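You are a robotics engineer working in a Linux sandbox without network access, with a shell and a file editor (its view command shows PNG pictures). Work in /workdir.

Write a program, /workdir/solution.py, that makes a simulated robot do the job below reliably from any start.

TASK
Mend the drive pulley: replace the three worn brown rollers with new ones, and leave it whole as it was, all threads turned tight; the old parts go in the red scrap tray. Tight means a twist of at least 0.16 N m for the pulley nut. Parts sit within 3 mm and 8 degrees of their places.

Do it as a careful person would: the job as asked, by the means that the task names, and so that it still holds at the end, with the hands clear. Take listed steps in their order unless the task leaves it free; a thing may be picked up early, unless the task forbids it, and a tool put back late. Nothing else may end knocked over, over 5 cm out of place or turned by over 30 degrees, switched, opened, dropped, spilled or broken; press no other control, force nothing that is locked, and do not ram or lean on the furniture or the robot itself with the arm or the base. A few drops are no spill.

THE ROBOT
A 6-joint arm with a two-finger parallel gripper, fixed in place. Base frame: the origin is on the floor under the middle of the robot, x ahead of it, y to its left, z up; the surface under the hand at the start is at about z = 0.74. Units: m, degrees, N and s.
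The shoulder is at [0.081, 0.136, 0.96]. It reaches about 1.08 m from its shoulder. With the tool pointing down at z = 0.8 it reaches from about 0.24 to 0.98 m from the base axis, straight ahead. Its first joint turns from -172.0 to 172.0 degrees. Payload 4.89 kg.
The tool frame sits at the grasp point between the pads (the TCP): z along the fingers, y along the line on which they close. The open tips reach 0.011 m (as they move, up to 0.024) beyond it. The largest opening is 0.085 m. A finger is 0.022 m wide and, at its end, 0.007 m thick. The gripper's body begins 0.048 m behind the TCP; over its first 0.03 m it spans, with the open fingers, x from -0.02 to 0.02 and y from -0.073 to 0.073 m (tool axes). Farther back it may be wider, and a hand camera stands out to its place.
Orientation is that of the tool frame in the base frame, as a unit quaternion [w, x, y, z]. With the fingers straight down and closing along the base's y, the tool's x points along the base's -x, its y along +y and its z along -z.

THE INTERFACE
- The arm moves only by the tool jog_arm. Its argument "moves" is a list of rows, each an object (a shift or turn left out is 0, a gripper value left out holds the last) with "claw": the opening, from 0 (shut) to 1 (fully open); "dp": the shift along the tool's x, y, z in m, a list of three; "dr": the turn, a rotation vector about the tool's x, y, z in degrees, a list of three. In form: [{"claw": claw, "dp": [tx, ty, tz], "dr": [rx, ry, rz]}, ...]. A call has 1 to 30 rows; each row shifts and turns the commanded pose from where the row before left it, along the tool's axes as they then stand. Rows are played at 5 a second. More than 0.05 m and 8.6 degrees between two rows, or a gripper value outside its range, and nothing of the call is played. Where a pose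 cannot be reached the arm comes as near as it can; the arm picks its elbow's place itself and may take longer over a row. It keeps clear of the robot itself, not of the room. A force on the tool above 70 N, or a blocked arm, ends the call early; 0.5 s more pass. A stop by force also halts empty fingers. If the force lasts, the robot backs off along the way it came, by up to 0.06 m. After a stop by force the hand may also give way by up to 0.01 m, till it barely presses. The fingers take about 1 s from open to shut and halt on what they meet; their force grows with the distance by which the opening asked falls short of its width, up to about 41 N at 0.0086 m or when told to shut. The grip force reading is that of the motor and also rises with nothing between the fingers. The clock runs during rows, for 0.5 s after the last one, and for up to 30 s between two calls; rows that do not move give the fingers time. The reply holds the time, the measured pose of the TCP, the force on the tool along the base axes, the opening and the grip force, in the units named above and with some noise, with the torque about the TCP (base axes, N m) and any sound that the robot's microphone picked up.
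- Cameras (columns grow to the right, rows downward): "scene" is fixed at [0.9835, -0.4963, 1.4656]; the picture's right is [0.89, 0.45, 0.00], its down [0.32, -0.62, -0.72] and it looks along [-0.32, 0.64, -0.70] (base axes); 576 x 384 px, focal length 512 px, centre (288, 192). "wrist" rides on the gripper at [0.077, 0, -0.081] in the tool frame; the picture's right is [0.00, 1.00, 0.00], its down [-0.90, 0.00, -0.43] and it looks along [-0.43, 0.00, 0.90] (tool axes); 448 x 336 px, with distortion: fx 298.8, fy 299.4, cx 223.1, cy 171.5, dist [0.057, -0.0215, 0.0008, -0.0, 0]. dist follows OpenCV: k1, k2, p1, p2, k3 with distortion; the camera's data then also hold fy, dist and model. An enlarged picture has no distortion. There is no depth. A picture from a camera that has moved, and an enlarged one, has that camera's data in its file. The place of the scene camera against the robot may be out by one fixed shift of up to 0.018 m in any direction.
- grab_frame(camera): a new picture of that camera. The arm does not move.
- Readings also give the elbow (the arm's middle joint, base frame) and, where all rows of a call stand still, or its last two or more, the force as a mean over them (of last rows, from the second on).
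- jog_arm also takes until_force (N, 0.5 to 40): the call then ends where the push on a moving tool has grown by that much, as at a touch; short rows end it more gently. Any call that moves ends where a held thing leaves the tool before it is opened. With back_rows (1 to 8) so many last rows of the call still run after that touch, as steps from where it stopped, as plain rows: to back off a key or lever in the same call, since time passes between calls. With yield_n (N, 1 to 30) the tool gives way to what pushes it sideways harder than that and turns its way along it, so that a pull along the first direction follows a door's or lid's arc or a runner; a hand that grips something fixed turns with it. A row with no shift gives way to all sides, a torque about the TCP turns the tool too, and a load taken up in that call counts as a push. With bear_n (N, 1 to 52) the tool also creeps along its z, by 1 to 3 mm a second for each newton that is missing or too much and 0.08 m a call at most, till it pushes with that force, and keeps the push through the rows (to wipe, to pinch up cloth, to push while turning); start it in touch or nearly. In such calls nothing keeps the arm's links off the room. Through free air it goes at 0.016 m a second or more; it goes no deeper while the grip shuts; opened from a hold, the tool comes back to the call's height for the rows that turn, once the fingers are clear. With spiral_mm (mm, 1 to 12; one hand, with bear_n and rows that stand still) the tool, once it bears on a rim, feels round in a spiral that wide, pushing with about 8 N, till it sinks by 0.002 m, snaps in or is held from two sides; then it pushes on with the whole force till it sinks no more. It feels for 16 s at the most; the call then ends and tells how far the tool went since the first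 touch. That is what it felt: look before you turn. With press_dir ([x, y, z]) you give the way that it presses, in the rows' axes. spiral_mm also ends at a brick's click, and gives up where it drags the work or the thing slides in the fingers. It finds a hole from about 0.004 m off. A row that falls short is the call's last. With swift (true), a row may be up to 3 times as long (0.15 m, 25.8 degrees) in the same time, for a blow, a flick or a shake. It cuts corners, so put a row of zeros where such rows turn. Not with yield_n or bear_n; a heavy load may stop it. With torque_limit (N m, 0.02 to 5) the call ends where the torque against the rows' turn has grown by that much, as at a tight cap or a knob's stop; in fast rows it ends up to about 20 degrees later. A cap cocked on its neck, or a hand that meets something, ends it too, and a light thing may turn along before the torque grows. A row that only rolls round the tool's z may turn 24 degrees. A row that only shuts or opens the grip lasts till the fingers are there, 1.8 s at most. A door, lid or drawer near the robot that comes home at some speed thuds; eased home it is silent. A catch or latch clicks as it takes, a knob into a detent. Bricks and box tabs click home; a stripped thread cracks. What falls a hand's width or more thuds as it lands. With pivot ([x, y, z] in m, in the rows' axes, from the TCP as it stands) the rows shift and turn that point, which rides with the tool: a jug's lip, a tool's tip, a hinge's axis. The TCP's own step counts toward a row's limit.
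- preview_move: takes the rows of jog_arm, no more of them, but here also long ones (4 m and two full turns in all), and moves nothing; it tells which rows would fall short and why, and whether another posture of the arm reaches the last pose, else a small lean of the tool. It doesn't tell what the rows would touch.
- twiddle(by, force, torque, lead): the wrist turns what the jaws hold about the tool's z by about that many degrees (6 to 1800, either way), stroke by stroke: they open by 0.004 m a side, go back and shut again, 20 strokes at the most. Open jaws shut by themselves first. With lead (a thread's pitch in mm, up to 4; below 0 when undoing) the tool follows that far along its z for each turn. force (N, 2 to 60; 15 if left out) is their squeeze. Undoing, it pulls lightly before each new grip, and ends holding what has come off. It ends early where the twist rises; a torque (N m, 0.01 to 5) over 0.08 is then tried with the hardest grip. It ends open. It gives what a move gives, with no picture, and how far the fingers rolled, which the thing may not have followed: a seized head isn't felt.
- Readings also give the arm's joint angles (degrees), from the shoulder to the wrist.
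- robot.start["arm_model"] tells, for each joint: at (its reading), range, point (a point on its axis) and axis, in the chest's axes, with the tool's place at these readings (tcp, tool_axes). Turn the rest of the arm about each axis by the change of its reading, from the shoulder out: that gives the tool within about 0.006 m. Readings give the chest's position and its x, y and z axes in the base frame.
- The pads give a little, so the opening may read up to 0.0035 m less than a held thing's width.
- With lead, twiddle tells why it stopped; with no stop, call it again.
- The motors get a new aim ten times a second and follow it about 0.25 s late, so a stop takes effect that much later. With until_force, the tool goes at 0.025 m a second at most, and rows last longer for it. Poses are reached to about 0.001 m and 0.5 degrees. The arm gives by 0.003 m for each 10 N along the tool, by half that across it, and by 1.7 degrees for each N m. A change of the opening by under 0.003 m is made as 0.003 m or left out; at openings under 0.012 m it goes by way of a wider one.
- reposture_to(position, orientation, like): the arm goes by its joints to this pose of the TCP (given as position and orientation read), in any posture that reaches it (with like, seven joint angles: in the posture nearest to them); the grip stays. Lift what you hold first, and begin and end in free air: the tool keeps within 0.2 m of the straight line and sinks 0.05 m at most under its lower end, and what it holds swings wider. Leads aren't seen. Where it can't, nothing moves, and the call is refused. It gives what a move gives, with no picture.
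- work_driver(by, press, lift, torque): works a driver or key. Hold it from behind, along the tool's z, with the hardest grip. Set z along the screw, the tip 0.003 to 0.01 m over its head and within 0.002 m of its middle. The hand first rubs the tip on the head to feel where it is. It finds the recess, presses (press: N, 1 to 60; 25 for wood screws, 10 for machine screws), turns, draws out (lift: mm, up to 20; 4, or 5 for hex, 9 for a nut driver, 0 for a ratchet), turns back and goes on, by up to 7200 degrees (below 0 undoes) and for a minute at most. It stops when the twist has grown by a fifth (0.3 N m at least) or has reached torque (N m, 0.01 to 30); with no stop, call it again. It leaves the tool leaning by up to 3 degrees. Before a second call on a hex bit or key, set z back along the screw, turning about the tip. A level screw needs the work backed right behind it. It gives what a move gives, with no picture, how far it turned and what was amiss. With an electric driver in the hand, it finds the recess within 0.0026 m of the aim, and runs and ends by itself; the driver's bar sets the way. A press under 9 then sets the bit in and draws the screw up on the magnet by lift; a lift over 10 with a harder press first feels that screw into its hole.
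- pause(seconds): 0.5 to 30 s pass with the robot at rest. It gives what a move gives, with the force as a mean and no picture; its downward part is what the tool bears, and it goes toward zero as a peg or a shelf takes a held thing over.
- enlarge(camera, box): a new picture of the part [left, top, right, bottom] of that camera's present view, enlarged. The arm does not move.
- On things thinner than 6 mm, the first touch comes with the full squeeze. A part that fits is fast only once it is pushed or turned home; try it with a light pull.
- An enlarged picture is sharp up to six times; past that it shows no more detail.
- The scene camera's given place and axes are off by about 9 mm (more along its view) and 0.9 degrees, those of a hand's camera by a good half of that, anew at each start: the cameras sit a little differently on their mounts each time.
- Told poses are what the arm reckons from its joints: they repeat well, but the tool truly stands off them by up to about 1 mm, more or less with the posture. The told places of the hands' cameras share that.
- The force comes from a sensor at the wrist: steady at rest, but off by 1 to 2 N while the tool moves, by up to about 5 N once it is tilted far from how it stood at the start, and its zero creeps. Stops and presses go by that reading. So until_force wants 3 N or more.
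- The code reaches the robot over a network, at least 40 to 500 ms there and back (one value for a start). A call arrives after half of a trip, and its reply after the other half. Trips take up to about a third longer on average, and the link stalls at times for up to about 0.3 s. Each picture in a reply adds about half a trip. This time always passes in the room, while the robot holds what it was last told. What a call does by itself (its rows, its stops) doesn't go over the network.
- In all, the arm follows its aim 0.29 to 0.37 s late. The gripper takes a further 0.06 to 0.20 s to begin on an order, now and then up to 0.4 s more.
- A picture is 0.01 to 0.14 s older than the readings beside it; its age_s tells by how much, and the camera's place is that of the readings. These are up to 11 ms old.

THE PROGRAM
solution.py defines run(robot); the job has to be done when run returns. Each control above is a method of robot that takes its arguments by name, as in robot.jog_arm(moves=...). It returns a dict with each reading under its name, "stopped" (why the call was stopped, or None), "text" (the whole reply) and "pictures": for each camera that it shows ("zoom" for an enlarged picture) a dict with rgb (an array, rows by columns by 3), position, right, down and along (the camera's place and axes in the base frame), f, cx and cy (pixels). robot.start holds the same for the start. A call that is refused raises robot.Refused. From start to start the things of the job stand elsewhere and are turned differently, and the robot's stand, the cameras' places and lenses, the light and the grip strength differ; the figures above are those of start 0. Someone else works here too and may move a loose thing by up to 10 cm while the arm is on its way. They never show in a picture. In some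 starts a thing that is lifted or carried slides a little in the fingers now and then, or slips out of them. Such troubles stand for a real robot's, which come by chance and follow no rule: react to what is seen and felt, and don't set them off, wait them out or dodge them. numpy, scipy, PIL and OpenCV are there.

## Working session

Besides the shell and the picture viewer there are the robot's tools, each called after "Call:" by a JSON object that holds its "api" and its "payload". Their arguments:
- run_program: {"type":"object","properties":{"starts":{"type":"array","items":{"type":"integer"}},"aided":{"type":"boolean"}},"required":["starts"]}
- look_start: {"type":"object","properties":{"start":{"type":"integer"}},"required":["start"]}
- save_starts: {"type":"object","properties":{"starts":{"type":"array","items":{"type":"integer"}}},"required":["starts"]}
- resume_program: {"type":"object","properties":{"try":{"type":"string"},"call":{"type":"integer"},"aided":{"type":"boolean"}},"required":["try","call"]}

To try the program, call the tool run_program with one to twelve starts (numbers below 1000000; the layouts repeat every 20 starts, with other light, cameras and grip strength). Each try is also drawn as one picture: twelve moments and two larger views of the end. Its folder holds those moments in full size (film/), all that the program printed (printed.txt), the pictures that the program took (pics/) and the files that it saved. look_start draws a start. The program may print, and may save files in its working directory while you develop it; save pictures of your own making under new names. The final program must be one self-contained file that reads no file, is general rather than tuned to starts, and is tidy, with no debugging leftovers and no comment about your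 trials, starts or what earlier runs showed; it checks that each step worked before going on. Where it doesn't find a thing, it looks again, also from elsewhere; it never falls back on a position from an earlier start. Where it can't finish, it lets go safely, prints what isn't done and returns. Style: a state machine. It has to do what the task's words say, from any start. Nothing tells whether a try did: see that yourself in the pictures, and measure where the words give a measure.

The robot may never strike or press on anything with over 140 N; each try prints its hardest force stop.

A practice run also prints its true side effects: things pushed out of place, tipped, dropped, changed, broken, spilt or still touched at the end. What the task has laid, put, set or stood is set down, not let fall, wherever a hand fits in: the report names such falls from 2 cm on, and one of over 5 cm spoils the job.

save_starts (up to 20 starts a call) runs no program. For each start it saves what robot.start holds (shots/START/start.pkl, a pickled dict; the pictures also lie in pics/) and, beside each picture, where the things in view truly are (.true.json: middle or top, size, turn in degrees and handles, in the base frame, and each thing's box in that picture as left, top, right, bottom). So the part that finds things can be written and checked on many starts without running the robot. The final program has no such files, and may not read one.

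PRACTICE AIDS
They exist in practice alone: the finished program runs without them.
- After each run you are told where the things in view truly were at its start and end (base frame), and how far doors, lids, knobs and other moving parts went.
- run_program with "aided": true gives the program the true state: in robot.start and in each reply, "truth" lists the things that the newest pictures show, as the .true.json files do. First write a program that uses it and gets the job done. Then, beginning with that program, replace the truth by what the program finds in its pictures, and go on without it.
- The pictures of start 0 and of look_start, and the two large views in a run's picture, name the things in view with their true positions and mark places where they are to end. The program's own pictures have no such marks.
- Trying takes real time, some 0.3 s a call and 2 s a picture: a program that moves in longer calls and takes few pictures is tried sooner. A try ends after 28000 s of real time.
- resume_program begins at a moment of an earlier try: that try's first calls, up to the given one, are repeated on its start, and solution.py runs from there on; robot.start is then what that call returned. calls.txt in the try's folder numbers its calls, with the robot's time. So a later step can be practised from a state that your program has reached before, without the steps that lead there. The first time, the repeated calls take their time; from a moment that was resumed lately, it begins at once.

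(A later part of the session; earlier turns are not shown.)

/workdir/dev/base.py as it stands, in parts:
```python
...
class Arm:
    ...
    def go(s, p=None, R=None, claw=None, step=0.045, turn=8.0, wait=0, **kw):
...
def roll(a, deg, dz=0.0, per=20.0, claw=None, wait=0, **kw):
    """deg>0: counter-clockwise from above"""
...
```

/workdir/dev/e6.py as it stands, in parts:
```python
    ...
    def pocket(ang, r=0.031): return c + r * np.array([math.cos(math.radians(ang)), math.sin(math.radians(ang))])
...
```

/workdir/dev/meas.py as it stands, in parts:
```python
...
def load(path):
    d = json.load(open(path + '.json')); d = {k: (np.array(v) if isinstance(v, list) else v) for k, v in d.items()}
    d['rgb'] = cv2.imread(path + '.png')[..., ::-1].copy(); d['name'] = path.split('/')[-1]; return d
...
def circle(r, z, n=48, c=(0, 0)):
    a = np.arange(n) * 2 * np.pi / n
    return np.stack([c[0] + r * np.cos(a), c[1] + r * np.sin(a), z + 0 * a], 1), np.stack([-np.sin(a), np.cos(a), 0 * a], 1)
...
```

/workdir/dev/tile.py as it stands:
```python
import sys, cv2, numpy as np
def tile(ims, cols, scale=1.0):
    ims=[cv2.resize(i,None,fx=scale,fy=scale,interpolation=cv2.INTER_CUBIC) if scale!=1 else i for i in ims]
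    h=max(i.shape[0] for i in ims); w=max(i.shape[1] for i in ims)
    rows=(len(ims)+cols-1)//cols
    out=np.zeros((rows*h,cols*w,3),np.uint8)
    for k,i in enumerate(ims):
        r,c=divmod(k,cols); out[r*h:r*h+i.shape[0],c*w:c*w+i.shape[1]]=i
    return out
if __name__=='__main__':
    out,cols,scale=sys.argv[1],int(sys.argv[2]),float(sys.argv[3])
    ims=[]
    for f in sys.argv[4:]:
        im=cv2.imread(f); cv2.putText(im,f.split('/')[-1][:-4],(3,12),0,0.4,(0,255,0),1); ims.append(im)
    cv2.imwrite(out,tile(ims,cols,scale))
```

```bash
mkdir -p /workdir/src; cd /workdir; cat > src/a_geometry.py <<'E'
"""Renew the three worn rollers of a drive pulley.

The job is a list of steps, each of which takes one part to one goal.  A state machine works them off: it finds the
part in the wrist camera's pictures by fitting the part's edges, takes it, sets it down by touch and checks the result.
Lengths are in mm and angles in degrees; only Arm and Eyes speak the robot's own units.
"""
import math
from dataclasses import dataclass

import cv2
import numpy as np
from scipy.spatial.transform import Rotation

X, Y, Z = np.eye(3)


# ---------------------------------------------------------------------------------------------------------- geometry

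def length(vector):
    return float(np.linalg.norm(vector))


def unit(vector):
    return vector / (length(vector) + 1e-12)


def level(vector):
    return vector * (1.0, 1.0, 0.0)


def wrap(angle, period=360.0):
    return (angle + period / 2) % period - period / 2


def turn(vector):
    return Rotation.from_rotvec(vector, degrees=True).as_matrix()


def turn_vector(matrix):
    return Rotation.from_matrix(matrix).as_rotvec(degrees=True)


def angle_between(a, b):
    return math.degrees(math.atan2(length(np.cross(a, b)), a @ b))


def swing(a, b):
    """Rotation vector of the shortest turn from direction a to direction b."""
    return unit(np.cross(a, b)) * angle_between(a, b)


def bearing(angle):
    return turn(Z * angle) @ X


class Pose:
    """A place p and an orientation R, whose columns are the axes x, y and z."""

    def __init__(self, p=(0.0, 0.0, 0.0), R=np.eye(3)):
        self.p, self.R = np.array(p, float), R
        self.x, self.y, self.z = R.T

    @classmethod
    def upright(cls, p, yaw=0.0):
        return cls(p, turn(Z * yaw))

    @classmethod
    def from_axes(cls, p, y, z):
        return cls(p, np.column_stack([np.cross(y, z), y, z]))

    @property
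    def yaw(self):
        return math.degrees(math.atan2(self.x[1], self.x[0]))

    def __mul__(self, other):
        return Pose(self.apply(other.p), self.R @ other.R)

    def inverse(self):
        return Pose(-self.p @ self.R, self.R.T)

    def apply(self, points):
        return points @ self.R.T + self.p

    def moved(self, shift):
        return Pose(self.p + shift, self.R)

    def raised_to(self, height):
        return self.moved(Z * (height - self.p[2]))

    def turned(self, vector, pivot=None):
        pivot, R = self.p if pivot is None else pivot, turn(vector)
        return Pose(pivot + R @ (self.p - pivot), R @ self.R)


class Shape:
    """Edges to look for in pictures, and convex solids that hide edges and stand in the hand's way."""

    def __init__(self, points=(), tangents=(), barrels=(), solids=()):
        self.points, self.tangents = np.reshape(points, (-1, 3)), np.reshape(tangents, (-1, 3))
        self.barrels, self.solids = list(barrels), list(solids)

    def __add__(self, other):
        return Shape(np.vstack([self.points, other.points]), np.vstack([self.tangents, other.tangents]),
                     self.barrels + other.barrels, self.solids + other.solids)

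    def at(self, pose):
        return Shape(pose.apply(self.points), self.tangents @ pose.R.T,
                     [(pose.apply(a), pose.apply(b), radius) for a, b, radius in self.barrels],
                     [(normals @ pose.R.T, offsets + normals @ pose.R.T @ pose.p) for normals, offsets in self.solids])

    def around(self, count, first=0.0):
        return join(self.at(Pose.upright((0, 0, 0), first + 360 * i / count)) for i in range(count))

    def plain(self):
        """The solids alone, without edges."""
        return Shape(solids=self.solids)

    def hides(self, points, eye):
        hidden = np.zeros(len(points), bool)
        for normals, offsets in self.solids:
            slope = (eye - points) @ normals.T + 1e-9
            crossing = (offsets - 0.15 - points @ normals.T) / slope
            hidden |= np.where(slope < 0, crossing, 0).max(1) < np.where(slope > 0, crossing, 1).min(1)
        return hidden

    def outline(self, eye):
        """Points and tangents of the edges and silhouettes that show from eye."""
        drawing = Shape(self.points, self.tangents)
        for a, b, radius in self.barrels:
            axis = unit(b - a)
            out = eye - a - axis * ((eye - a) @ axis)
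            if length(out) > 2 * radius:
                cosine = radius / length(out)
                for side in (-1, 1):
                    offset = radius * (cosine * unit(out) + side * math.sqrt(1 - cosine ** 2) * np.cross(axis, unit(out)))
                    drawing += line(a + offset, b + offset)
        seen = ~self.hides(drawing.points, eye)
        return drawing.points[seen], drawing.tangents[seen]

    def distance(self, points):
        """A lower bound of the gap between the points and the solids; below zero they overlap."""
        return min((points @ normals.T - offsets).max(1).min() for normals, offsets in self.solids)


def join(shapes):
    return sum(shapes, Shape())


def line(a, b):
    a, b = np.array(a, float), np.array(b, float)
    count = int(np.clip(length(b - a) / 1.8, 1, 16))
    return Shape(a + np.outer((np.arange(count) + 0.5) / count, b - a), np.tile(unit(b - a), (count, 1)))


def path(corners, height):
    return join(line((*a, height), (*b, height)) for a, b in zip(corners, corners[1:]))


def polygon(count, radius, first=0.0):
    return [radius * bearing(first + 360 * i / count)[:2] for i in range(count)]


def ring(radius, height):
    spokes = np.array([(*corner, 0) for corner in polygon(int(np.clip(3 * radius, 12, 72)), 1.0)])
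    return Shape(radius * spokes + height * Z, np.cross(Z, spokes))


def prism(corners, bottom, top):
    """A solid on a convex polygon whose corners run anticlockwise."""
    corners = np.array([(*corner, 0.0) for corner in corners])
    normals = np.array([unit(np.cross(side, Z)) for side in np.roll(corners, -1, 0) - corners])
    return Shape(solids=[(np.vstack([normals, Z, -Z]), np.append((normals * corners).sum(1), (top, -bottom)))])


def block(x, y, z):
    return prism([(x[0], y[0]), (x[1], y[0]), (x[1], y[1]), (x[0], y[1])], *z)


def cylinder(radius, bottom, top):
    return prism(polygon(24, radius), bottom, top) + Shape(barrels=[(bottom * Z, top * Z, radius)])


def disc(radius, bottom, top):
    return cylinder(radius, bottom, top) + ring(radius, bottom) + ring(radius, top)

E
cat > src/b_parts.py <<'E'

# --------------------------------------------------------------------------------------------------------- the things

BENCH = 740.0           # rough height of the bench; the true one is felt
PITCH = 1.25            # of the pulley nut's right-hand thread
TIGHT = 0.16            # N m
TIGHTEN_TO = 0.30       # N m
SHAFT_TOP = 94.2        # this and the following heights count from the bench
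RIM_TOP = 50.2
RIM_RADIUS = 57.0
POCKET_RADIUS = 31.0
POCKET_HEIGHT = 46.0


@dataclass
class Kind:
    """What a sort of part looks like and how it is held.  Its frame has z along its axis and lies in its middle."""
    name: str
    shape: Shape
    colour: tuple           # ranges of log(red / green) and of log(green / blue)
    radius: float
    half: float             # half of its length along the axis
    period: float = 0.0     # turn about the axis after which it looks the same; 0 if it is round
    width: float = 0.0      # between the fingers
    opening: float = 0.0    # of the fingers on their way to it
    depth: float = 0.0      # by which the fingertips reach past its middle
    seat: float = 0.0       # height of its middle on the pulley
    two_way: bool = False   # its two ends are alike
    rolls: bool = False     # it is fitted with its axis level, and held by its ends


def nut_shape():
    corners = polygon(6, 11.0, 30)
    ribs = join(line((*corner, -4.5), (*corner, 6.0)) for corner in corners)
    hexagon = prism(corners, -6.5, 6.5) + path(corners + corners[:1], 6.5) + ribs
    return hexagon + cylinder(12.0, -6.5, -5.0).plain() + ring(11.9, -5.8) + ring(6.27, 6.5) + ring(6.27, -6.5)


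def plate_shape():
    fork = [(39.6, -6.2), (52, -6.2), (52, -2.75), (43.2, -2.75), (43.2, 2.75), (52, 2.75), (52, 6.2), (39.6, 6.2)]
    guide = block((39.6, 52), (-6.2, 6.2), (-7.2, -0.4)) + path(fork + fork[:1], -0.4)
    hub = cylinder(13.6, -4.7, 7.2) + ring(13.6, 7.2) + ring(6.4, 7.2)
    return cylinder(51.6, -7.2, -4.7).plain() + ring(51.6, -4.7) + hub + guide.around(3, 30)


def roller_shape():
    ends = join(ring(9.6, end) + ring(6.8, end) + ring(3.6, end) for end in (-7.4, 7.4))
    return cylinder(10.0, -7.4, 7.4) + ends


def tray_shape():
    half = join(line((-50, y, 14), (50, y, 14)) for y in (52.5, 55))
    half += join(line((x, -40, 14), (x, 40, 14)) for x in (62.5, 65))
    half += block((-65, 65), (52.5, 55), (-14, 13.9)) + block((62.5, 65), (-55, 55), (-14, 13.9))
    return half.around(2) + block((-65, 65), (-55, 55), (-14, -10))


def housing_shape():
    """The open pulley, in a frame on the bench whose x axis runs through a pocket."""
    rim = ring(RIM_RADIUS, RIM_TOP) + ring(54.6, RIM_TOP) + block((54.2, 56.6), (-7.4, 7.4), (0, RIM_TOP)).around(24)
    fin = block((44.6, 54), (-2, 2), (0, 66))
    shaft = cylinder(12.1, 0, 56).plain() + ring(12.1, 56) + cylinder(5, 0, SHAFT_TOP).plain() + ring(5, SHAFT_TOP)
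    return cylinder(56, 0, 43).plain() + cylinder(6, 0, 91.5).plain() + rim + fin.around(3, 30) + shaft


GREY = ((-0.05, 0.2), (-0.05, 0.3))
NUT = Kind('pulley nut', nut_shape(), GREY, 12.0, 6.5, period=60, width=18.8, opening=32, depth=2.8, seat=89.5)
SPACER = Kind('spacer ring', disc(10.9, -6, 6) + ring(6.4, -6) + ring(6.4, 6), GREY, 11.0, 6.0,
              width=21.3, opening=34, depth=3.5, seat=77.0, two_way=True)
PLATE = Kind('ramp plate', plate_shape(), ((0.03, 0.22), (0.42, 0.9)), 52.0, 7.2,
             period=120, width=26.8, opening=37, depth=2.0, seat=63.7)
WORN = Kind('worn roller', roller_shape(), ((0.33, 0.7), (0.1, 0.45)), 10.0, 7.5,
            width=15.2, opening=20.5, depth=1.5, two_way=True, rolls=True)
NEW = Kind('new roller', roller_shape(), ((-1.0, -0.25), (-1.0, -0.35)), 10.0, 7.5,
           width=15.2, opening=24, depth=1.5, two_way=True, rolls=True)
SOUND = Kind('white roller', roller_shape(), GREY, 10.0, 7.5, two_way=True, rolls=True)
TRAY = Kind('scrap tray', tray_shape(), ((0.6, 2.0), (-0.3, 0.3)), 60.0, 14.0, period=180)
HOUSING = housing_shape()


def whole_pulley():
    """The closed pulley, in the ramp plate's frame, with those edges of the nut that do not depend on its turn."""
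    stack = SPACER.shape.at(Pose(Z * SPACER.seat)) + (disc(12, -6.5, -5).plain() + ring(11.9, -5.8) + ring(6.27, 6.5)
                                                     + cylinder(10.2, -6.5, 6.5).plain()).at(Pose(Z * NUT.seat))
    rim = ring(RIM_RADIUS, RIM_TOP) + cylinder(RIM_RADIUS, 0, RIM_TOP).plain()
    return PLATE.shape + (stack + rim).at(Pose(-Z * PLATE.seat))


PULLEY = Kind('drive pulley', whole_pulley(), PLATE.colour, PLATE.radius, PLATE.half, period=120)


def resting_turns(kind):
    """The orientations in which a thing of that kind may lie on a level surface."""
    spins = np.arange(0, kind.period, 500 / kind.radius / 2 + 1 if kind.period < 180 else 8) if kind.period else [0]
    turns = [turn(Z * spin) for spin in spins]
    if kind.radius < 20:
        if not kind.two_way:
            turns += [R @ turn(X * 180) for R in turns]
        lean = 90 if kind.two_way else 100
        turns += [turn(Z * yaw) @ turn(Y * lean) for yaw in range(0, 180 if kind.two_way else 360, 15)]
    return turns


def rest_height(kind, R):
    """How far the middle of a thing so turned lies above its lowest point."""
    upright = abs(R[2, 2])
    return kind.half * upright + kind.radius * math.sqrt(max(0.0, 1 - upright ** 2))

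E
cat > src/c_vision.py <<'E'

# ------------------------------------------------------------------------------------------------------------ vision

def tones(rgb):
    logs = np.log(np.maximum(rgb, 0) + 4.0)
    return logs[..., :2] - logs[..., 1:]


def likeness(rgb, colour):
    """1 where the colour is within the given ranges, falling to 0 outside them."""
    low, high = np.transpose(colour)
    tone = tones(rgb)
    return np.exp(-(np.maximum(np.maximum(low - tone, tone - high), 0) ** 2).sum(-1) / 0.1 ** 2)


def gradients(rgb, blur):
    image = cv2.GaussianBlur(np.sqrt(np.maximum(rgb, 0)), (0, 0), blur)
    return [cv2.Sobel(image, cv2.CV_32F, dx, 1 - dx, scale=1 / 8) for dx in (1, 0)]


def grain(gx, gy):
    """The size of gradient that the camera's noise explains."""
    return max(0.04, 2.5 * float(np.percentile(np.sqrt((gx ** 2 + gy ** 2).sum(-1)), 30)))


def direction_field(rgb, blur):
    """Per pixel a complex number: twice the angle of the edge's normal, with a size near 1 where the edge is clear."""
    gx, gy = gradients(rgb, blur)
    return ((gx + 1j * gy) ** 2).sum(-1) / ((gx ** 2 + gy ** 2).sum(-1) + (1.5 * grain(gx, gy)) ** 2)


def sample(image, pixels, how=cv2.INTER_LINEAR):
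    return cv2.remap(image, pixels[..., 0].astype(np.float32), pixels[..., 1].astype(np.float32), how,
                     borderMode=cv2.BORDER_REPLICATE)


class Shot:
    """A picture without distortion, the pose of its camera, and the fingers that were in front of it."""

    def __init__(self, picture, camera, hand):
        self.rgb = picture['rgb'].astype(np.float32)
        self.f, self.centre = picture['f'], np.array([picture['cx'], picture['cy']]) - 0.5
        self.size = np.array(self.rgb.shape[1::-1])
        self.camera, self.hand = camera, hand
        self.gx, self.gy = gradients(self.rgb, 0.8)
        self.grain = grain(self.gx, self.gy)

    def project(self, points, fix=Pose()):
        local = (self.camera * fix).inverse().apply(points)
        return self.centre + self.f * local[..., :2] / np.maximum(local[..., 2:], 1.0)

    def scale(self, point):
        """Pixels for each mm at that point."""
        return self.f / length(point - self.camera.p)

    def on_level(self, pixel, height):
        ray = self.camera.R @ np.append((pixel - self.centre) / self.f, 1.0)
        return self.camera.p + ray * (height - self.camera.p[2]) / ray[2]

    def shows(self, points, hiders=Shape(), fix=Pose()):
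        pixels = self.project(points, fix)
        inside = np.all((pixels > 2) & (pixels < self.size - 3), -1)
        return inside & ~(self.hand + hiders).hides(points, (self.camera * fix).p)

    def outline(self, shape, pose, hiders, fix=Pose()):
        """The shape's visible edge points, with their pixels and their normals in the picture."""
        points, tangents = shape.outline(pose.inverse().apply((self.camera * fix).p))
        pixels = self.project(pose.apply(points), fix)
        run = self.project(pose.apply(points + 0.1 * tangents), fix) - pixels
        size = np.linalg.norm(run, axis=1)
        keep = self.shows(pose.apply(points), hiders, fix) & (size > 0.04 * self.scale(pose.p))
        return points[keep], pixels[keep], run[keep, ::-1] * (1, -1) / size[keep, None]

    def edges(self, pixels, normals, reach):
        """For each pixel, how far along its normal the likeliest edge lies; nan where there is none."""
        if not len(pixels):
            return np.zeros(0)
        steps = np.arange(-reach - 0.25, reach + 0.3, 0.25)
        tangents = normals[:, ::-1] * (1, -1)
        lanes = [(pixels + side * tangents)[:, None] + steps[:, None] * normals[:, None] for side in (-1.5, 0, 1.5)]
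        gx, gy = (sum(sample(image, lane, cv2.INTER_CUBIC) for lane in lanes) / 3 for image in (self.gx, self.gy))
        nx, ny = normals.T[:, :, None, None]
        strength = np.sqrt(np.maximum(((gx * nx + gy * ny) ** 2 - 2 * (gx * ny - gy * nx) ** 2).sum(-1), 0))
        middle = strength[:, 1:-1]
        peaks = (middle > strength[:, :-2]) & (middle >= strength[:, 2:]) & (middle > self.grain)
        merit = peaks * np.sqrt(middle) * np.exp(-(steps[1:-1] / reach) ** 2)
        return np.where(peaks.any(1), steps[1:-1][merit.argmax(1)], np.nan)

    def coverage(self, shape, pose, hiders=Shape()):
        """The share of the shape's visible edges that the picture bears out."""
        _, pixels, normals = self.outline(shape, pose, hiders)
        offsets = self.edges(pixels, normals, max(1.25, 0.35 * self.scale(pose.p)))
        return np.isfinite(offsets).sum() / max(len(offsets), 24)

    def colour_share(self, kind, pose, hiders=Shape()):
        """How much of the thing's place in the picture has the kind's colour."""
        steps = np.linspace(-0.7, 0.7, 9) * kind.radius
        points = pose.p + np.array([a * self.camera.x + b * self.camera.y for a in steps for b in steps])
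        points += np.outer(np.ones(len(points)), unit(self.camera.p - pose.p) * kind.half)
        points = points[self.shows(points, hiders)]
        if not len(points):
            return 0.0
        return float(likeness(sample(self.rgb, self.project(points)[None]), kind.colour).mean())

    def flatten(self, centre, half, cell):
        """The picture laid on the level plane through centre: colours, places, and which of them are seen."""
        steps = np.arange(-half, half + cell / 2, cell)
        places = centre + np.stack([*np.meshgrid(steps, steps), np.zeros((len(steps),) * 2)], -1)
        image = cv2.GaussianBlur(self.rgb, (0, 0), max(0.5, 0.4 * cell * self.scale(centre)))
        seen = self.shows(places.reshape(-1, 3)).reshape(places.shape[:2])
        return sample(image, self.project(places)), places, seen


def spots(shot, kind, centre, half, count):
    """Scores and places of the roundish patches of the kind's size and colour on the level plane through centre."""
    image, places, seen = shot.flatten(centre, half, kind.radius / 6)
    offsets = np.arange(-12, 13) / 6
    offsets = offsets + 1j * offsets[:, None]
    radii = np.abs(offsets)

    def mean(values, mask, weights=1.0):
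        return cv2.filter2D(values.astype(np.float32), -1, mask * weights / mask.sum(), borderType=cv2.BORDER_CONSTANT)

    like, field = likeness(image, kind.colour) * seen, direction_field(image, 0.8) * seen
    patch = mean(like, radii < 0.8) - 0.5 * mean(like, (radii > 1.5) & (radii < 2))
    rim, doubled = (radii > 0.6) & (radii < 1.35), np.exp(2j * np.angle(offsets))
    roundness = mean(field.real, rim, doubled.real) + mean(field.imag, rim, doubled.imag)
    score = np.maximum(patch, 0) * np.maximum(roundness, 0)
    peaks = (score == cv2.dilate(score, np.ones((9, 9), np.uint8))) & (score > 0.01)
    return sorted(zip(score[peaks], places[peaks]), key=lambda spot: -spot[0])[:count]


def sweep(shot, shape, poses, span, hiders=Shape()):
    """The poses, each slid on its level by up to span to where it suits the picture, the best suited first."""
    reach = span * shot.scale(poses[0].p)
    step = max(1.0, reach / 12)
    field = direction_field(shot.rgb, max(1.0, 0.6 * step))
    field = np.dstack([field.real, field.imag])
    steps = np.arange(-reach, reach + step / 2, step)
    shifts = np.stack(np.meshgrid(steps, steps), -1).reshape(-1, 2)
    results = []
    for pose in poses:
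        _, pixels, normals = shot.outline(shape, pose, hiders)
        if len(pixels):
            doubled = (normals[:, 0] + 1j * normals[:, 1]) ** 2
            values = sample(field, pixels + shifts[:, None])
            scores = (values[..., 0] @ doubled.real + values[..., 1] @ doubled.imag) / (len(pixels) + 20)
            place = shot.on_level(shot.project(pose.p) + shifts[scores.argmax()], pose.p[2])
            results.append((scores.max(), Pose(place, pose.R)))
    return [pose for _, pose in sorted(results, key=lambda result: -result[0])] or poses


def fit(shots, shape, pose, spread, hiders=Shape(), axes=np.eye(3), starts=None):
    """Fit the shape's edges to the shots and return its pose and a correction of the camera's pose.

    spread tells how far the pose may be off: three shifts and three turns along the given axes, and six more for the
    camera if that is to be corrected too.  starts gives, for each shot, the pose at which to look for edges first.
    """
    spread = np.maximum(spread, 1e-3)
    change = np.zeros(len(spread))

    def model(values):
        fix = Pose(values[6:9], turn(values[9:])) if len(values) > 6 else Pose()
        return pose.moved(axes @ values[:3]).turned(axes @ values[3:6]), fix

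    def residuals(values):
        part, fix = model(values)
        return np.concatenate([((shot.project(part.apply(points), fix) - targets) * normals).sum(1)
                               for shot, points, targets, normals in matches])

    for reach in (2, 3, 2.5, 2, 1.5) if starts else (5, 4, 3, 2, 1.5):
        part, fix = model(change)
        matches = []
        for shot, start in zip(shots, starts or [part] * len(shots)):
            points, pixels, normals = shot.outline(shape, start, hiders, fix)
            offsets = shot.edges(pixels, normals, reach)
            found = np.isfinite(offsets)
            matches.append((shot, points[found], (pixels + offsets[:, None] * normals)[found], normals[found]))
        starts = None
        errors = residuals(change)
        slopes = np.column_stack([residuals(change + 0.01 * e) - errors for e in np.eye(len(change))]) / 0.01
        weights = np.ones(len(errors))
        for _ in range(5):
            weighted = slopes.T * weights / 2.0 ** 2
            step = np.linalg.solve(weighted @ slopes + np.diag(spread ** -2.0), -weighted @ errors - change / spread ** 2)
            weights = 1 / (1 + ((errors + slopes @ step) / (0.35 * reach)) ** 2)
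        change += step
    return model(change)


def match(shot, shape, poses, span, spread, hiders=Shape(), axes=np.eye(3)):
    """The coverage and the pose of the best fit that begins near one of the poses."""
    fits = [fit([shot], shape, pose, spread, hiders, axes)[0] for pose in sweep(shot, shape, poses, span, hiders)[:3]]
    return max(((shot.coverage(shape, pose, hiders), pose) for pose in fits), key=lambda result: result[0])


def bare_mat(shots, centre):
    """Places on the bench round centre, and which of them show the prevailing, cool colour of the work mat."""
    flats = [shot.flatten(centre, 300, 3.0) for shot in shots]
    places = flats[0][1]
    radii = np.linalg.norm(places - centre, axis=-1)
    near = np.vstack([tones(image)[seen & (radii > 90) & (radii < 200)] for image, _, seen in flats])
    counts, *bins = np.histogram2d(*near.T, 50, [(-0.5, 0.1), (-0.4, 0.2)])
    peak = np.unravel_index(cv2.GaussianBlur(counts, (0, 0), 2).argmax(), counts.shape)
    mat = np.array([edges[i] + 0.006 for edges, i in zip(bins, peak)])
    bare = np.any([seen & (np.linalg.norm(tones(image) - mat, axis=-1) < 0.08) for image, _, seen in flats], 0)
    bare = (cv2.medianBlur(bare.astype(np.uint8), 5) > 0) & (radii > 90)
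    patches = cv2.connectedComponents(bare.astype(np.uint8))[1]
    return places, bare & np.isin(patches, patches[bare & (radii < 130)])

E
cat > src/d_robot.py <<'E'

# --------------------------------------------------------------------------------------------------------- the robot

FULL_OPENING = 85.0
ROLL_LIMIT = 166.0
SHOULDER = np.array([60.0, 0.0, 960.0])
ARM_OFFSET, ARM_LENGTH, WRIST_LINK, HAND_LENGTH = 134.0, 817.0, 100.0, 142.0


class Slipped(Exception):
    """The held part has left the fingers."""


class Bumped(Exception):
    """A move through free air met something."""


class Stuck(Exception):
    """The job cannot go on."""


def tip_reach(width):
    """How far the fingertips stand out beyond the TCP at that opening."""
    return math.sqrt(57.15 ** 2 - (width / 2 - 5.5) ** 2) - 32.9


def finger_blocks(width):
    tip, inner = tip_reach(width), width / 2
    return [((-11, 11), (inner, inner + 7.5), (tip - 6, tip)),
            ((-11, 11), (inner, inner + 12), (tip - 42, tip - 6)),
            ((-19, 19), (inner, inner + 28), (tip - 60, tip - 42)),
            ((-20, 20), (0, 73), (tip - 110, tip - 60))]


def hand_shape(width):
    """The fingers, a little oversize, as things that hide edges."""
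    return join(block(*(np.add(side, (-0.7, 0.7)) for side in sides)) for sides in finger_blocks(width)).around(2)


def hand_points(width):
    """Points on the fingers, the gripper's body and its camera, for judging how much room they have."""
    blocks = finger_blocks(width) + [((-65, 100), (0, 45), (-130, -72))]
    points = np.vstack([np.stack(np.meshgrid(*(np.linspace(*side, count) for side, count in zip(sides, (7, 3, 5)))), -1)
                        .reshape(-1, 3) for sides in blocks])
    return np.vstack([points, points * (1, -1, 1)])


def wrist_link(p, z):
    """Direction of the wrist's last link but one, from which the roll counts, and the share of the arm's reach used."""
    wrist = p - HAND_LENGTH * z - SHOULDER
    radius = max(length(level(wrist)), ARM_OFFSET)
    side = bearing(math.degrees(math.atan2(wrist[1], wrist[0]) - math.asin(ARM_OFFSET / radius)) + 90)
    link = unit(np.cross(side, z))
    return link, length(wrist + WRIST_LINK * link - ARM_OFFSET * side) / ARM_LENGTH


def roll_of(pose):
    link = wrist_link(pose.p, pose.z)[0]
    return math.degrees(math.atan2(np.cross(link, pose.x) @ pose.z, link @ pose.x))


def tool_pose(p, roll, z=-Z):
    return Pose.from_axes(p, np.cross(z, turn(z * roll) @ wrist_link(p, z)[0]), z)


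def within_reach(pose):
    return wrist_link(pose.p, pose.z)[1] < 0.985 and length(level(pose.p - SHOULDER)) > 300


def leaned(pose, pivot):
    """The tool's pose, leaned about pivot by as little as brings it within reach."""
    axis = unit(np.cross(pose.p - SHOULDER, Z))
    poses = [pose.turned(axis * angle, pivot) for angle in range(0, 42, 2)]
    return next(filter(within_reach, poses), poses[-1])


def drawn_in(pose):
    """The tool's pose, moved towards the robot by as little as brings it within reach."""
    poses = [pose.moved(unit(level(SHOULDER - pose.p)) * shift) for shift in range(0, 600, 10)]
    return next(filter(within_reach, poses), pose)


def rows_through(poses):
    steps = [a.inverse() * b for a, b in zip(poses, poses[1:])]
    return [{'dp': (step.p / 1000).tolist(), 'dr': turn_vector(step.R).tolist()} for step in steps]


def still(count):
    return [{'dp': [0.0, 0.0, 0.0]} for _ in range(count)]


class Arm:
    """Moves the tool, keeps its latest readings, and notices when a held part is lost."""

    def __init__(self, robot):
        self.robot = robot
        self.grip = None
        self.read(robot.start)

    def read(self, reply):
        w, x, y, z = reply['orientation']
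        self.pose = Pose(1000 * np.array(reply['position']), Rotation.from_quat([x, y, z, w]).as_matrix())
        self.width = 1000 * reply['gripper_width']
        self.push, self.twist = reply['force'][2], reply['torque'][2]

    def play(self, rows, **options):
        """Play the rows, and tell whether they ran to their end."""
        for first in range(0, len(rows), 30):
            reply = self.robot.jog_arm(moves=rows[first:first + 30], **options)
            self.read(reply)
            if self.grip and reply['stopped']:
                self.read(self.robot.jog_arm(moves=still(1)))
            if self.grip and self.width < self.grip / 2:
                self.grip = None
                raise Slipped
            if reply['stopped']:
                return False
        return True

    def between(self, start, goal, step, step_turn):
        """Poses on the straight way from start to goal, with the roll going round the way that the wrist can."""
        rolls = roll_of(start), roll_of(goal)
        angle = abs(rolls[1] - rolls[0]) + angle_between(start.z, goal.z)
        angle += angle_between(level(start.p - SHOULDER), level(goal.p - SHOULDER))
        count = max(1, math.ceil(length(goal.p - start.p) / step), math.ceil(angle / step_turn))
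        return [tool_pose(start.p + share * (goal.p - start.p), rolls[0] + share * (rolls[1] - rolls[0]),
                          unit(start.z + share * (goal.z - start.z))) for share in np.arange(1, count + 1) / count]

    def move(self, *goals, opening=None, settle=False):
        """Go through the goals in free air."""
        poses = [self.pose]
        for goal in goals:
            poses += self.between(poses[-1], goal, 24 if self.grip else 45, 15 if self.grip else 22)
            poses.append(poses[-1])
        rows = rows_through(poses if settle else poses[:-1]) + still(settle)
        if opening is not None:
            rows[0]['claw'] = opening / FULL_OPENING
        if not self.play(rows, swift=any(length(row.get('dr', 0)) > 8.5 for row in rows)):
            raise Bumped

    def travel(self, goal, height, **options):
        """Rise to that height at least, cross over, and come down on the goal."""
        if length(level(goal.p - self.pose.p)) < 12 and abs(roll_of(goal) - roll_of(self.pose)) < 10:
            return self.move(goal, **options)
        way = [drawn_in(pose.raised_to(height)) for pose in (self.pose, goal) if pose.p[2] < height - 2]
        return self.move(*way, goal, **options)

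    def feel(self, goal, beyond, force=4.0):
        """Line up over the goal and go along the tool to it and beyond, till a touch.  Return the way left to go."""
        way = (goal.p - self.pose.p) @ goal.z
        marks = np.append(np.arange(way, 6, -5.0), np.arange(min(way, 6), -beyond - 0.1, -1.5))
        rows = rows_through([self.pose] + [goal.moved(-goal.z * mark) for mark in (*marks, -beyond)])
        touched = not self.play(rows, until_force=force)
        return (goal.p - self.pose.p) @ goal.z if touched else None

    def shut(self):
        self.play([{'claw': 0.0}])

    def open(self, opening):
        self.grip = None
        self.play([{'claw': opening / FULL_OPENING}])

    def screw_rows(self, angle, step):
        """Rows that turn the tool about its axis along the thread; above zero it is screwed in."""
        count = math.ceil(abs(angle) / step)
        return [{'dp': [0.0, 0.0, PITCH / 360e3 * angle / count], 'dr': [0.0, 0.0, angle / count]} for _ in range(count)]


class Eyes:
    """Takes enlarged pictures, and knows where the wrist camera sits on the hand."""

    def __init__(self, robot, arm):
        self.robot, self.arm = robot, arm
        self.lens = robot.start['pictures']['wrist']
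        told = self.told(self.lens)
        self.mount = arm.pose.inverse() * told
        self.offset = (told.p - arm.pose.p) @ told.R
        self.fix = Pose()

    @staticmethod
    def told(picture):
        axes = np.column_stack([picture[name] for name in ('right', 'down', 'along')])
        return Pose(1000 * np.array(picture['position']), Rotation.from_matrix(axes).as_matrix())

    def scene(self):
        picture = self.robot.grab_frame(camera='scene')['pictures']['scene']
        return Shot(picture, self.told(picture), Shape())

    def wrist(self, target, half):
        """A shot that shows at least half that far to each side of the target, as far as the camera's view goes."""
        local = (self.arm.pose * self.mount * self.fix).inverse().apply(target)
        size = np.array(self.lens['rgb'].shape[1::-1])
        box = size * np.clip(2 * half * self.lens['f'] / local[2] / size[1], 1 / 6, 1)
        middle = np.array([self.lens['cx'], self.lens['cy']]) + self.lens['f'] * local[:2] / local[2]
        corner = np.clip(middle - box / 2, 0, size - box)
        reply = self.robot.enlarge(camera='wrist', box=[int(value) for value in (*corner, *(corner + box))])
        picture = reply['pictures']['zoom']
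        axes = self.told(picture).R
        camera = Pose(self.arm.pose.p + axes @ self.offset, axes) * self.fix
        return Shot(picture, camera, hand_shape(self.arm.width).at(self.arm.pose))

    def viewpoint(self, target, height, roll, slant):
        """The tool's pose, at that height and roll, from which the target shows that far from straight below."""
        pose = tool_pose(np.append(target[:2], height), roll)
        camera = (pose * self.mount).p
        shift = pose.x * ((camera[2] - target[2]) * math.tan(math.radians(slant)) - self.mount.p[0])
        return drawn_in(tool_pose(pose.p + shift, roll))

E
python3 - <<'E'
import sys,pickle,json,numpy as np,cv2
src=''.join(open(f'/workdir/src/{n}.py').read() for n in ('a_geometry','b_parts','c_vision','d_robot'))
exec(src)
for s in range(20):
    d=pickle.load(open(f'/workdir/shots/{s}/start.pkl','rb'))
    T=json.load(open(f'/workdir/shots/{s}/pics/000_scene.true.json'))['things']
    pic=d['pictures']['scene']; sh=Shot(pic,Eyes.told(pic),Shape())
    out=[]
    for kind,z,name in((PLATE,800,'ramp plate'),(TRAY,755,'red scrap tray'),(NEW,756,'new blue roller')):
        P=np.array([t['centre'] for t in T if t['name']==name and 'centre' in t] or [[9,9,9]])*1000
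        c=np.array([60,0,z]) if kind is PLATE else np.array([*PP[:2],z])
        if kind is PLATE: PP=P[0]
        out.append([(round(float(sc),2),int(np.linalg.norm((P-p)[:,:2],axis=1).min())) for sc,p in spots(sh,kind,c,950 if kind is PLATE else 330,3 if kind is not NEW else 4)])
    print(s,*out)
    a=Arm(type('R',(),{'start':d})); assert abs(roll_of(a.pose)-d['joint angles'][6])<0.5
E
```

```text
0 [(0.31, 24), (0.21, 157), (0.18, 106)] [(0.59, 16)] [(0.47, 10), (0.42, 9), (0.37, 11)]
1 [(0.45, 9), (0.39, 257), (0.25, 175)] [(0.61, 12714)] [(0.51, 19), (0.49, 17), (0.45, 18), (0.38, 200)]
2 [(0.35, 10), (0.21, 417), (0.09, 328)] [(0.65, 12851)] [(0.57, 18), (0.55, 19), (0.49, 33)]
3 [(0.32, 194), (0.29, 12), (0.25, 117)] [(0.44, 35)] [(0.28, 210), (0.28, 18), (0.26, 11), (0.24, 180)]
4 [(0.48, 17), (0.45, 210), (0.23, 388)] [(0.41, 12890)] [(0.44, 26), (0.37, 22), (0.36, 25), (0.27, 206)]
5 [(0.44, 22), (0.38, 199), (0.29, 188)] [(0.65, 10)] [(0.7, 12), (0.64, 13), (0.63, 12), (0.22, 393)]
6 [(0.41, 12), (0.27, 275), (0.19, 172)] [(0.65, 30)] [(0.47, 22), (0.45, 33), (0.45, 26)]
7 [(0.46, 6), (0.37, 190), (0.33, 443)] [(0.66, 12901)] [(0.48, 18), (0.46, 17), (0.42, 21)]
8 [(0.36, 392), (0.3, 122), (0.29, 15)] [(0.6, 12891)] [(0.52, 21), (0.51, 22), (0.49, 23), (0.07, 288)]
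9 [(0.51, 29), (0.32, 250), (0.26, 211)] [(0.66, 12762)] [(0.56, 30), (0.55, 48), (0.51, 29)]
10 [(0.49, 27), (0.32, 391), (0.3, 218)] [(0.65, 18)] [(0.57, 53), (0.57, 10), (0.55, 8)]
11 [(0.29, 7), (0.26, 473), (0.23, 177)] [(0.66, 12813), (0.01, 12738)] [(0.57, 41), (0.54, 7), (0.5, 11), (0.06, 21)]
12 [(0.4, 203), (0.32, 13), (0.28, 123)] [(0.55, 12211)] [(0.35, 23), (0.35, 23), (0.3, 24)]
13 [(0.46, 12), (0.21, 218), (0.17, 381)] [(0.57, 12663)] [(0.58, 11), (0.55, 10), (0.53, 12), (0.28, 408)]
14 [(0.36, 10), (0.26, 282), (0.2, 243)] [(0.53, 12802)] [(0.64, 17), (0.61, 14), (0.56, 19), (0.24, 430)]
15 [(0.52, 25), (0.28, 243), (0.26, 358)] [(0.65, 22)] [(0.58, 19), (0.51, 19), (0.49, 21), (0.23, 454)]
16 [(0.4, 326), (0.38, 258), (0.25, 47)] [(0.19, 12869)] [(0.35, 71), (0.33, 36), (0.26, 31), (0.24, 295)]
17 [(0.21, 148), (0.21, 235), (0.17, 107)] [(0.54, 12669)] [(0.36, 137), (0.28, 30), (0.23, 84), (0.12, 13)]
18 [(0.51, 8), (0.48, 230), (0.27, 384)] [(0.36, 13398)] [(0.46, 12), (0.43, 11), (0.42, 10), (0.23, 373)]
19 [(0.32, 137), (0.26, 29), (0.22, 780)] [(0.62, 12699)] [(0.5, 13), (0.5, 14), (0.45, 49), (0.06, 33)]
```

```bash
cd /workdir; cat > dev/lib.py <<'E'
import sys,pickle,json,glob,os,time,numpy as np,cv2
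PARTS=[f for f in sorted(glob.glob('/workdir/src/[a-z]_*.py'))]
exec(compile(''.join(open(f).read() for f in PARTS),'/workdir/main.py','exec'))
open('/workdir/main.py','w').write(''.join(open(f).read() for f in PARTS))
from tile import tile
E
cd dev; python3 - <<'E'
from lib import *
ims=[]
for s in range(20):
    d=pickle.load(open(f'/workdir/shots/{s}/start.pkl','rb'))
    T=json.load(open(f'/workdir/shots/{s}/pics/000_scene.true.json'))['things']
    pic=d['pictures']['scene']; sh=Shot(pic,Eyes.told(pic),Shape())
    P=np.array([t['centre'] for t in T if t['name']=='ramp plate'])[0]*1000
    out=[]; im=pic['rgb'][...,::-1].copy()
    for sc,p in spots(sh,PLATE,np.array([60,0,800.]),950,3):
        img,pl,seen=sh.flatten(p,30,3); t=np.median(tones(img).reshape(-1,2),0)
        out.append((round(float(sc),2),int(length(P-p)),t.round(2).tolist()))
        cv2.circle(im,tuple(int(v) for v in sh.project(p)),25,(0,255,0),2)
    print(s,[(a,b,[round(x,2) for x in c]) for a,b,c in out])
    if s in(3,8,12,16,17,19): ims.append(im)
cv2.imwrite('/tmp/a.png',tile(ims,3,0.7))
E
```

```text
0 [(0.31, 24, [0.11, 0.48]), (0.21, 157, [0.18, 0.35]), (0.18, 106, [0.18, 0.35])]
1 [(0.45, 10, [0.15, 0.53]), (0.39, 257, [0.23, 0.41]), (0.25, 175, [0.23, 0.4])]
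2 [(0.35, 11, [0.1, 0.43]), (0.21, 417, [0.11, 0.38]), (0.09, 328, [0.19, 0.31])]
3 [(0.32, 194, [0.19, 0.36]), (0.29, 12, [0.14, 0.48]), (0.25, 117, [0.2, 0.36])]
4 [(0.48, 18, [0.16, 0.59]), (0.45, 210, [0.21, 0.41]), (0.23, 388, [0.23, 0.43])]
5 [(0.44, 22, [0.16, 0.55]), (0.38, 199, [0.22, 0.38]), (0.29, 188, [0.23, 0.39])]
6 [(0.41, 12, [0.16, 0.56]), (0.27, 275, [0.25, 0.44]), (0.19, 172, [0.25, 0.44])]
7 [(0.46, 7, [0.13, 0.62]), (0.37, 190, [0.2, 0.46]), (0.33, 443, [0.13, 0.53])]
8 [(0.36, 392, [0.19, 0.57]), (0.3, 122, [0.25, 0.47]), (0.29, 16, [0.19, 0.62])]
9 [(0.51, 29, [0.16, 0.53]), (0.32, 250, [0.24, 0.43]), (0.26, 211, [0.24, 0.43])]
10 [(0.49, 27, [0.16, 0.54]), (0.32, 391, [0.19, 0.52]), (0.3, 218, [0.25, 0.42])]
11 [(0.29, 8, [0.13, 0.49]), (0.26, 473, [0.14, 0.43]), (0.23, 178, [0.2, 0.34])]
12 [(0.4, 203, [0.18, 0.41]), (0.32, 14, [0.13, 0.59]), (0.28, 123, [0.19, 0.41])]
13 [(0.46, 12, [0.19, 0.51]), (0.21, 218, [0.25, 0.35]), (0.17, 381, [0.26, 0.36])]
14 [(0.36, 11, [0.14, 0.53]), (0.26, 282, [0.2, 0.36]), (0.2, 243, [0.2, 0.36])]
15 [(0.52, 26, [0.14, 0.55]), (0.28, 243, [0.17, 0.37]), (0.26, 358, [0.21, 0.39])]
16 [(0.4, 326, [0.21, 0.42]), (0.38, 258, [0.21, 0.41]), (0.25, 47, [0.14, 0.55])]
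17 [(0.21, 148, [0.2, 0.37]), (0.21, 235, [0.2, 0.37]), (0.17, 107, [0.13, 0.46])]
18 [(0.51, 9, [0.16, 0.63]), (0.48, 230, [0.22, 0.45]), (0.27, 384, [0.24, 0.49])]
19 [(0.32, 137, [0.19, 0.4]), (0.26, 30, [0.12, 0.54]), (0.22, 780, [0.18, 0.37])]
```

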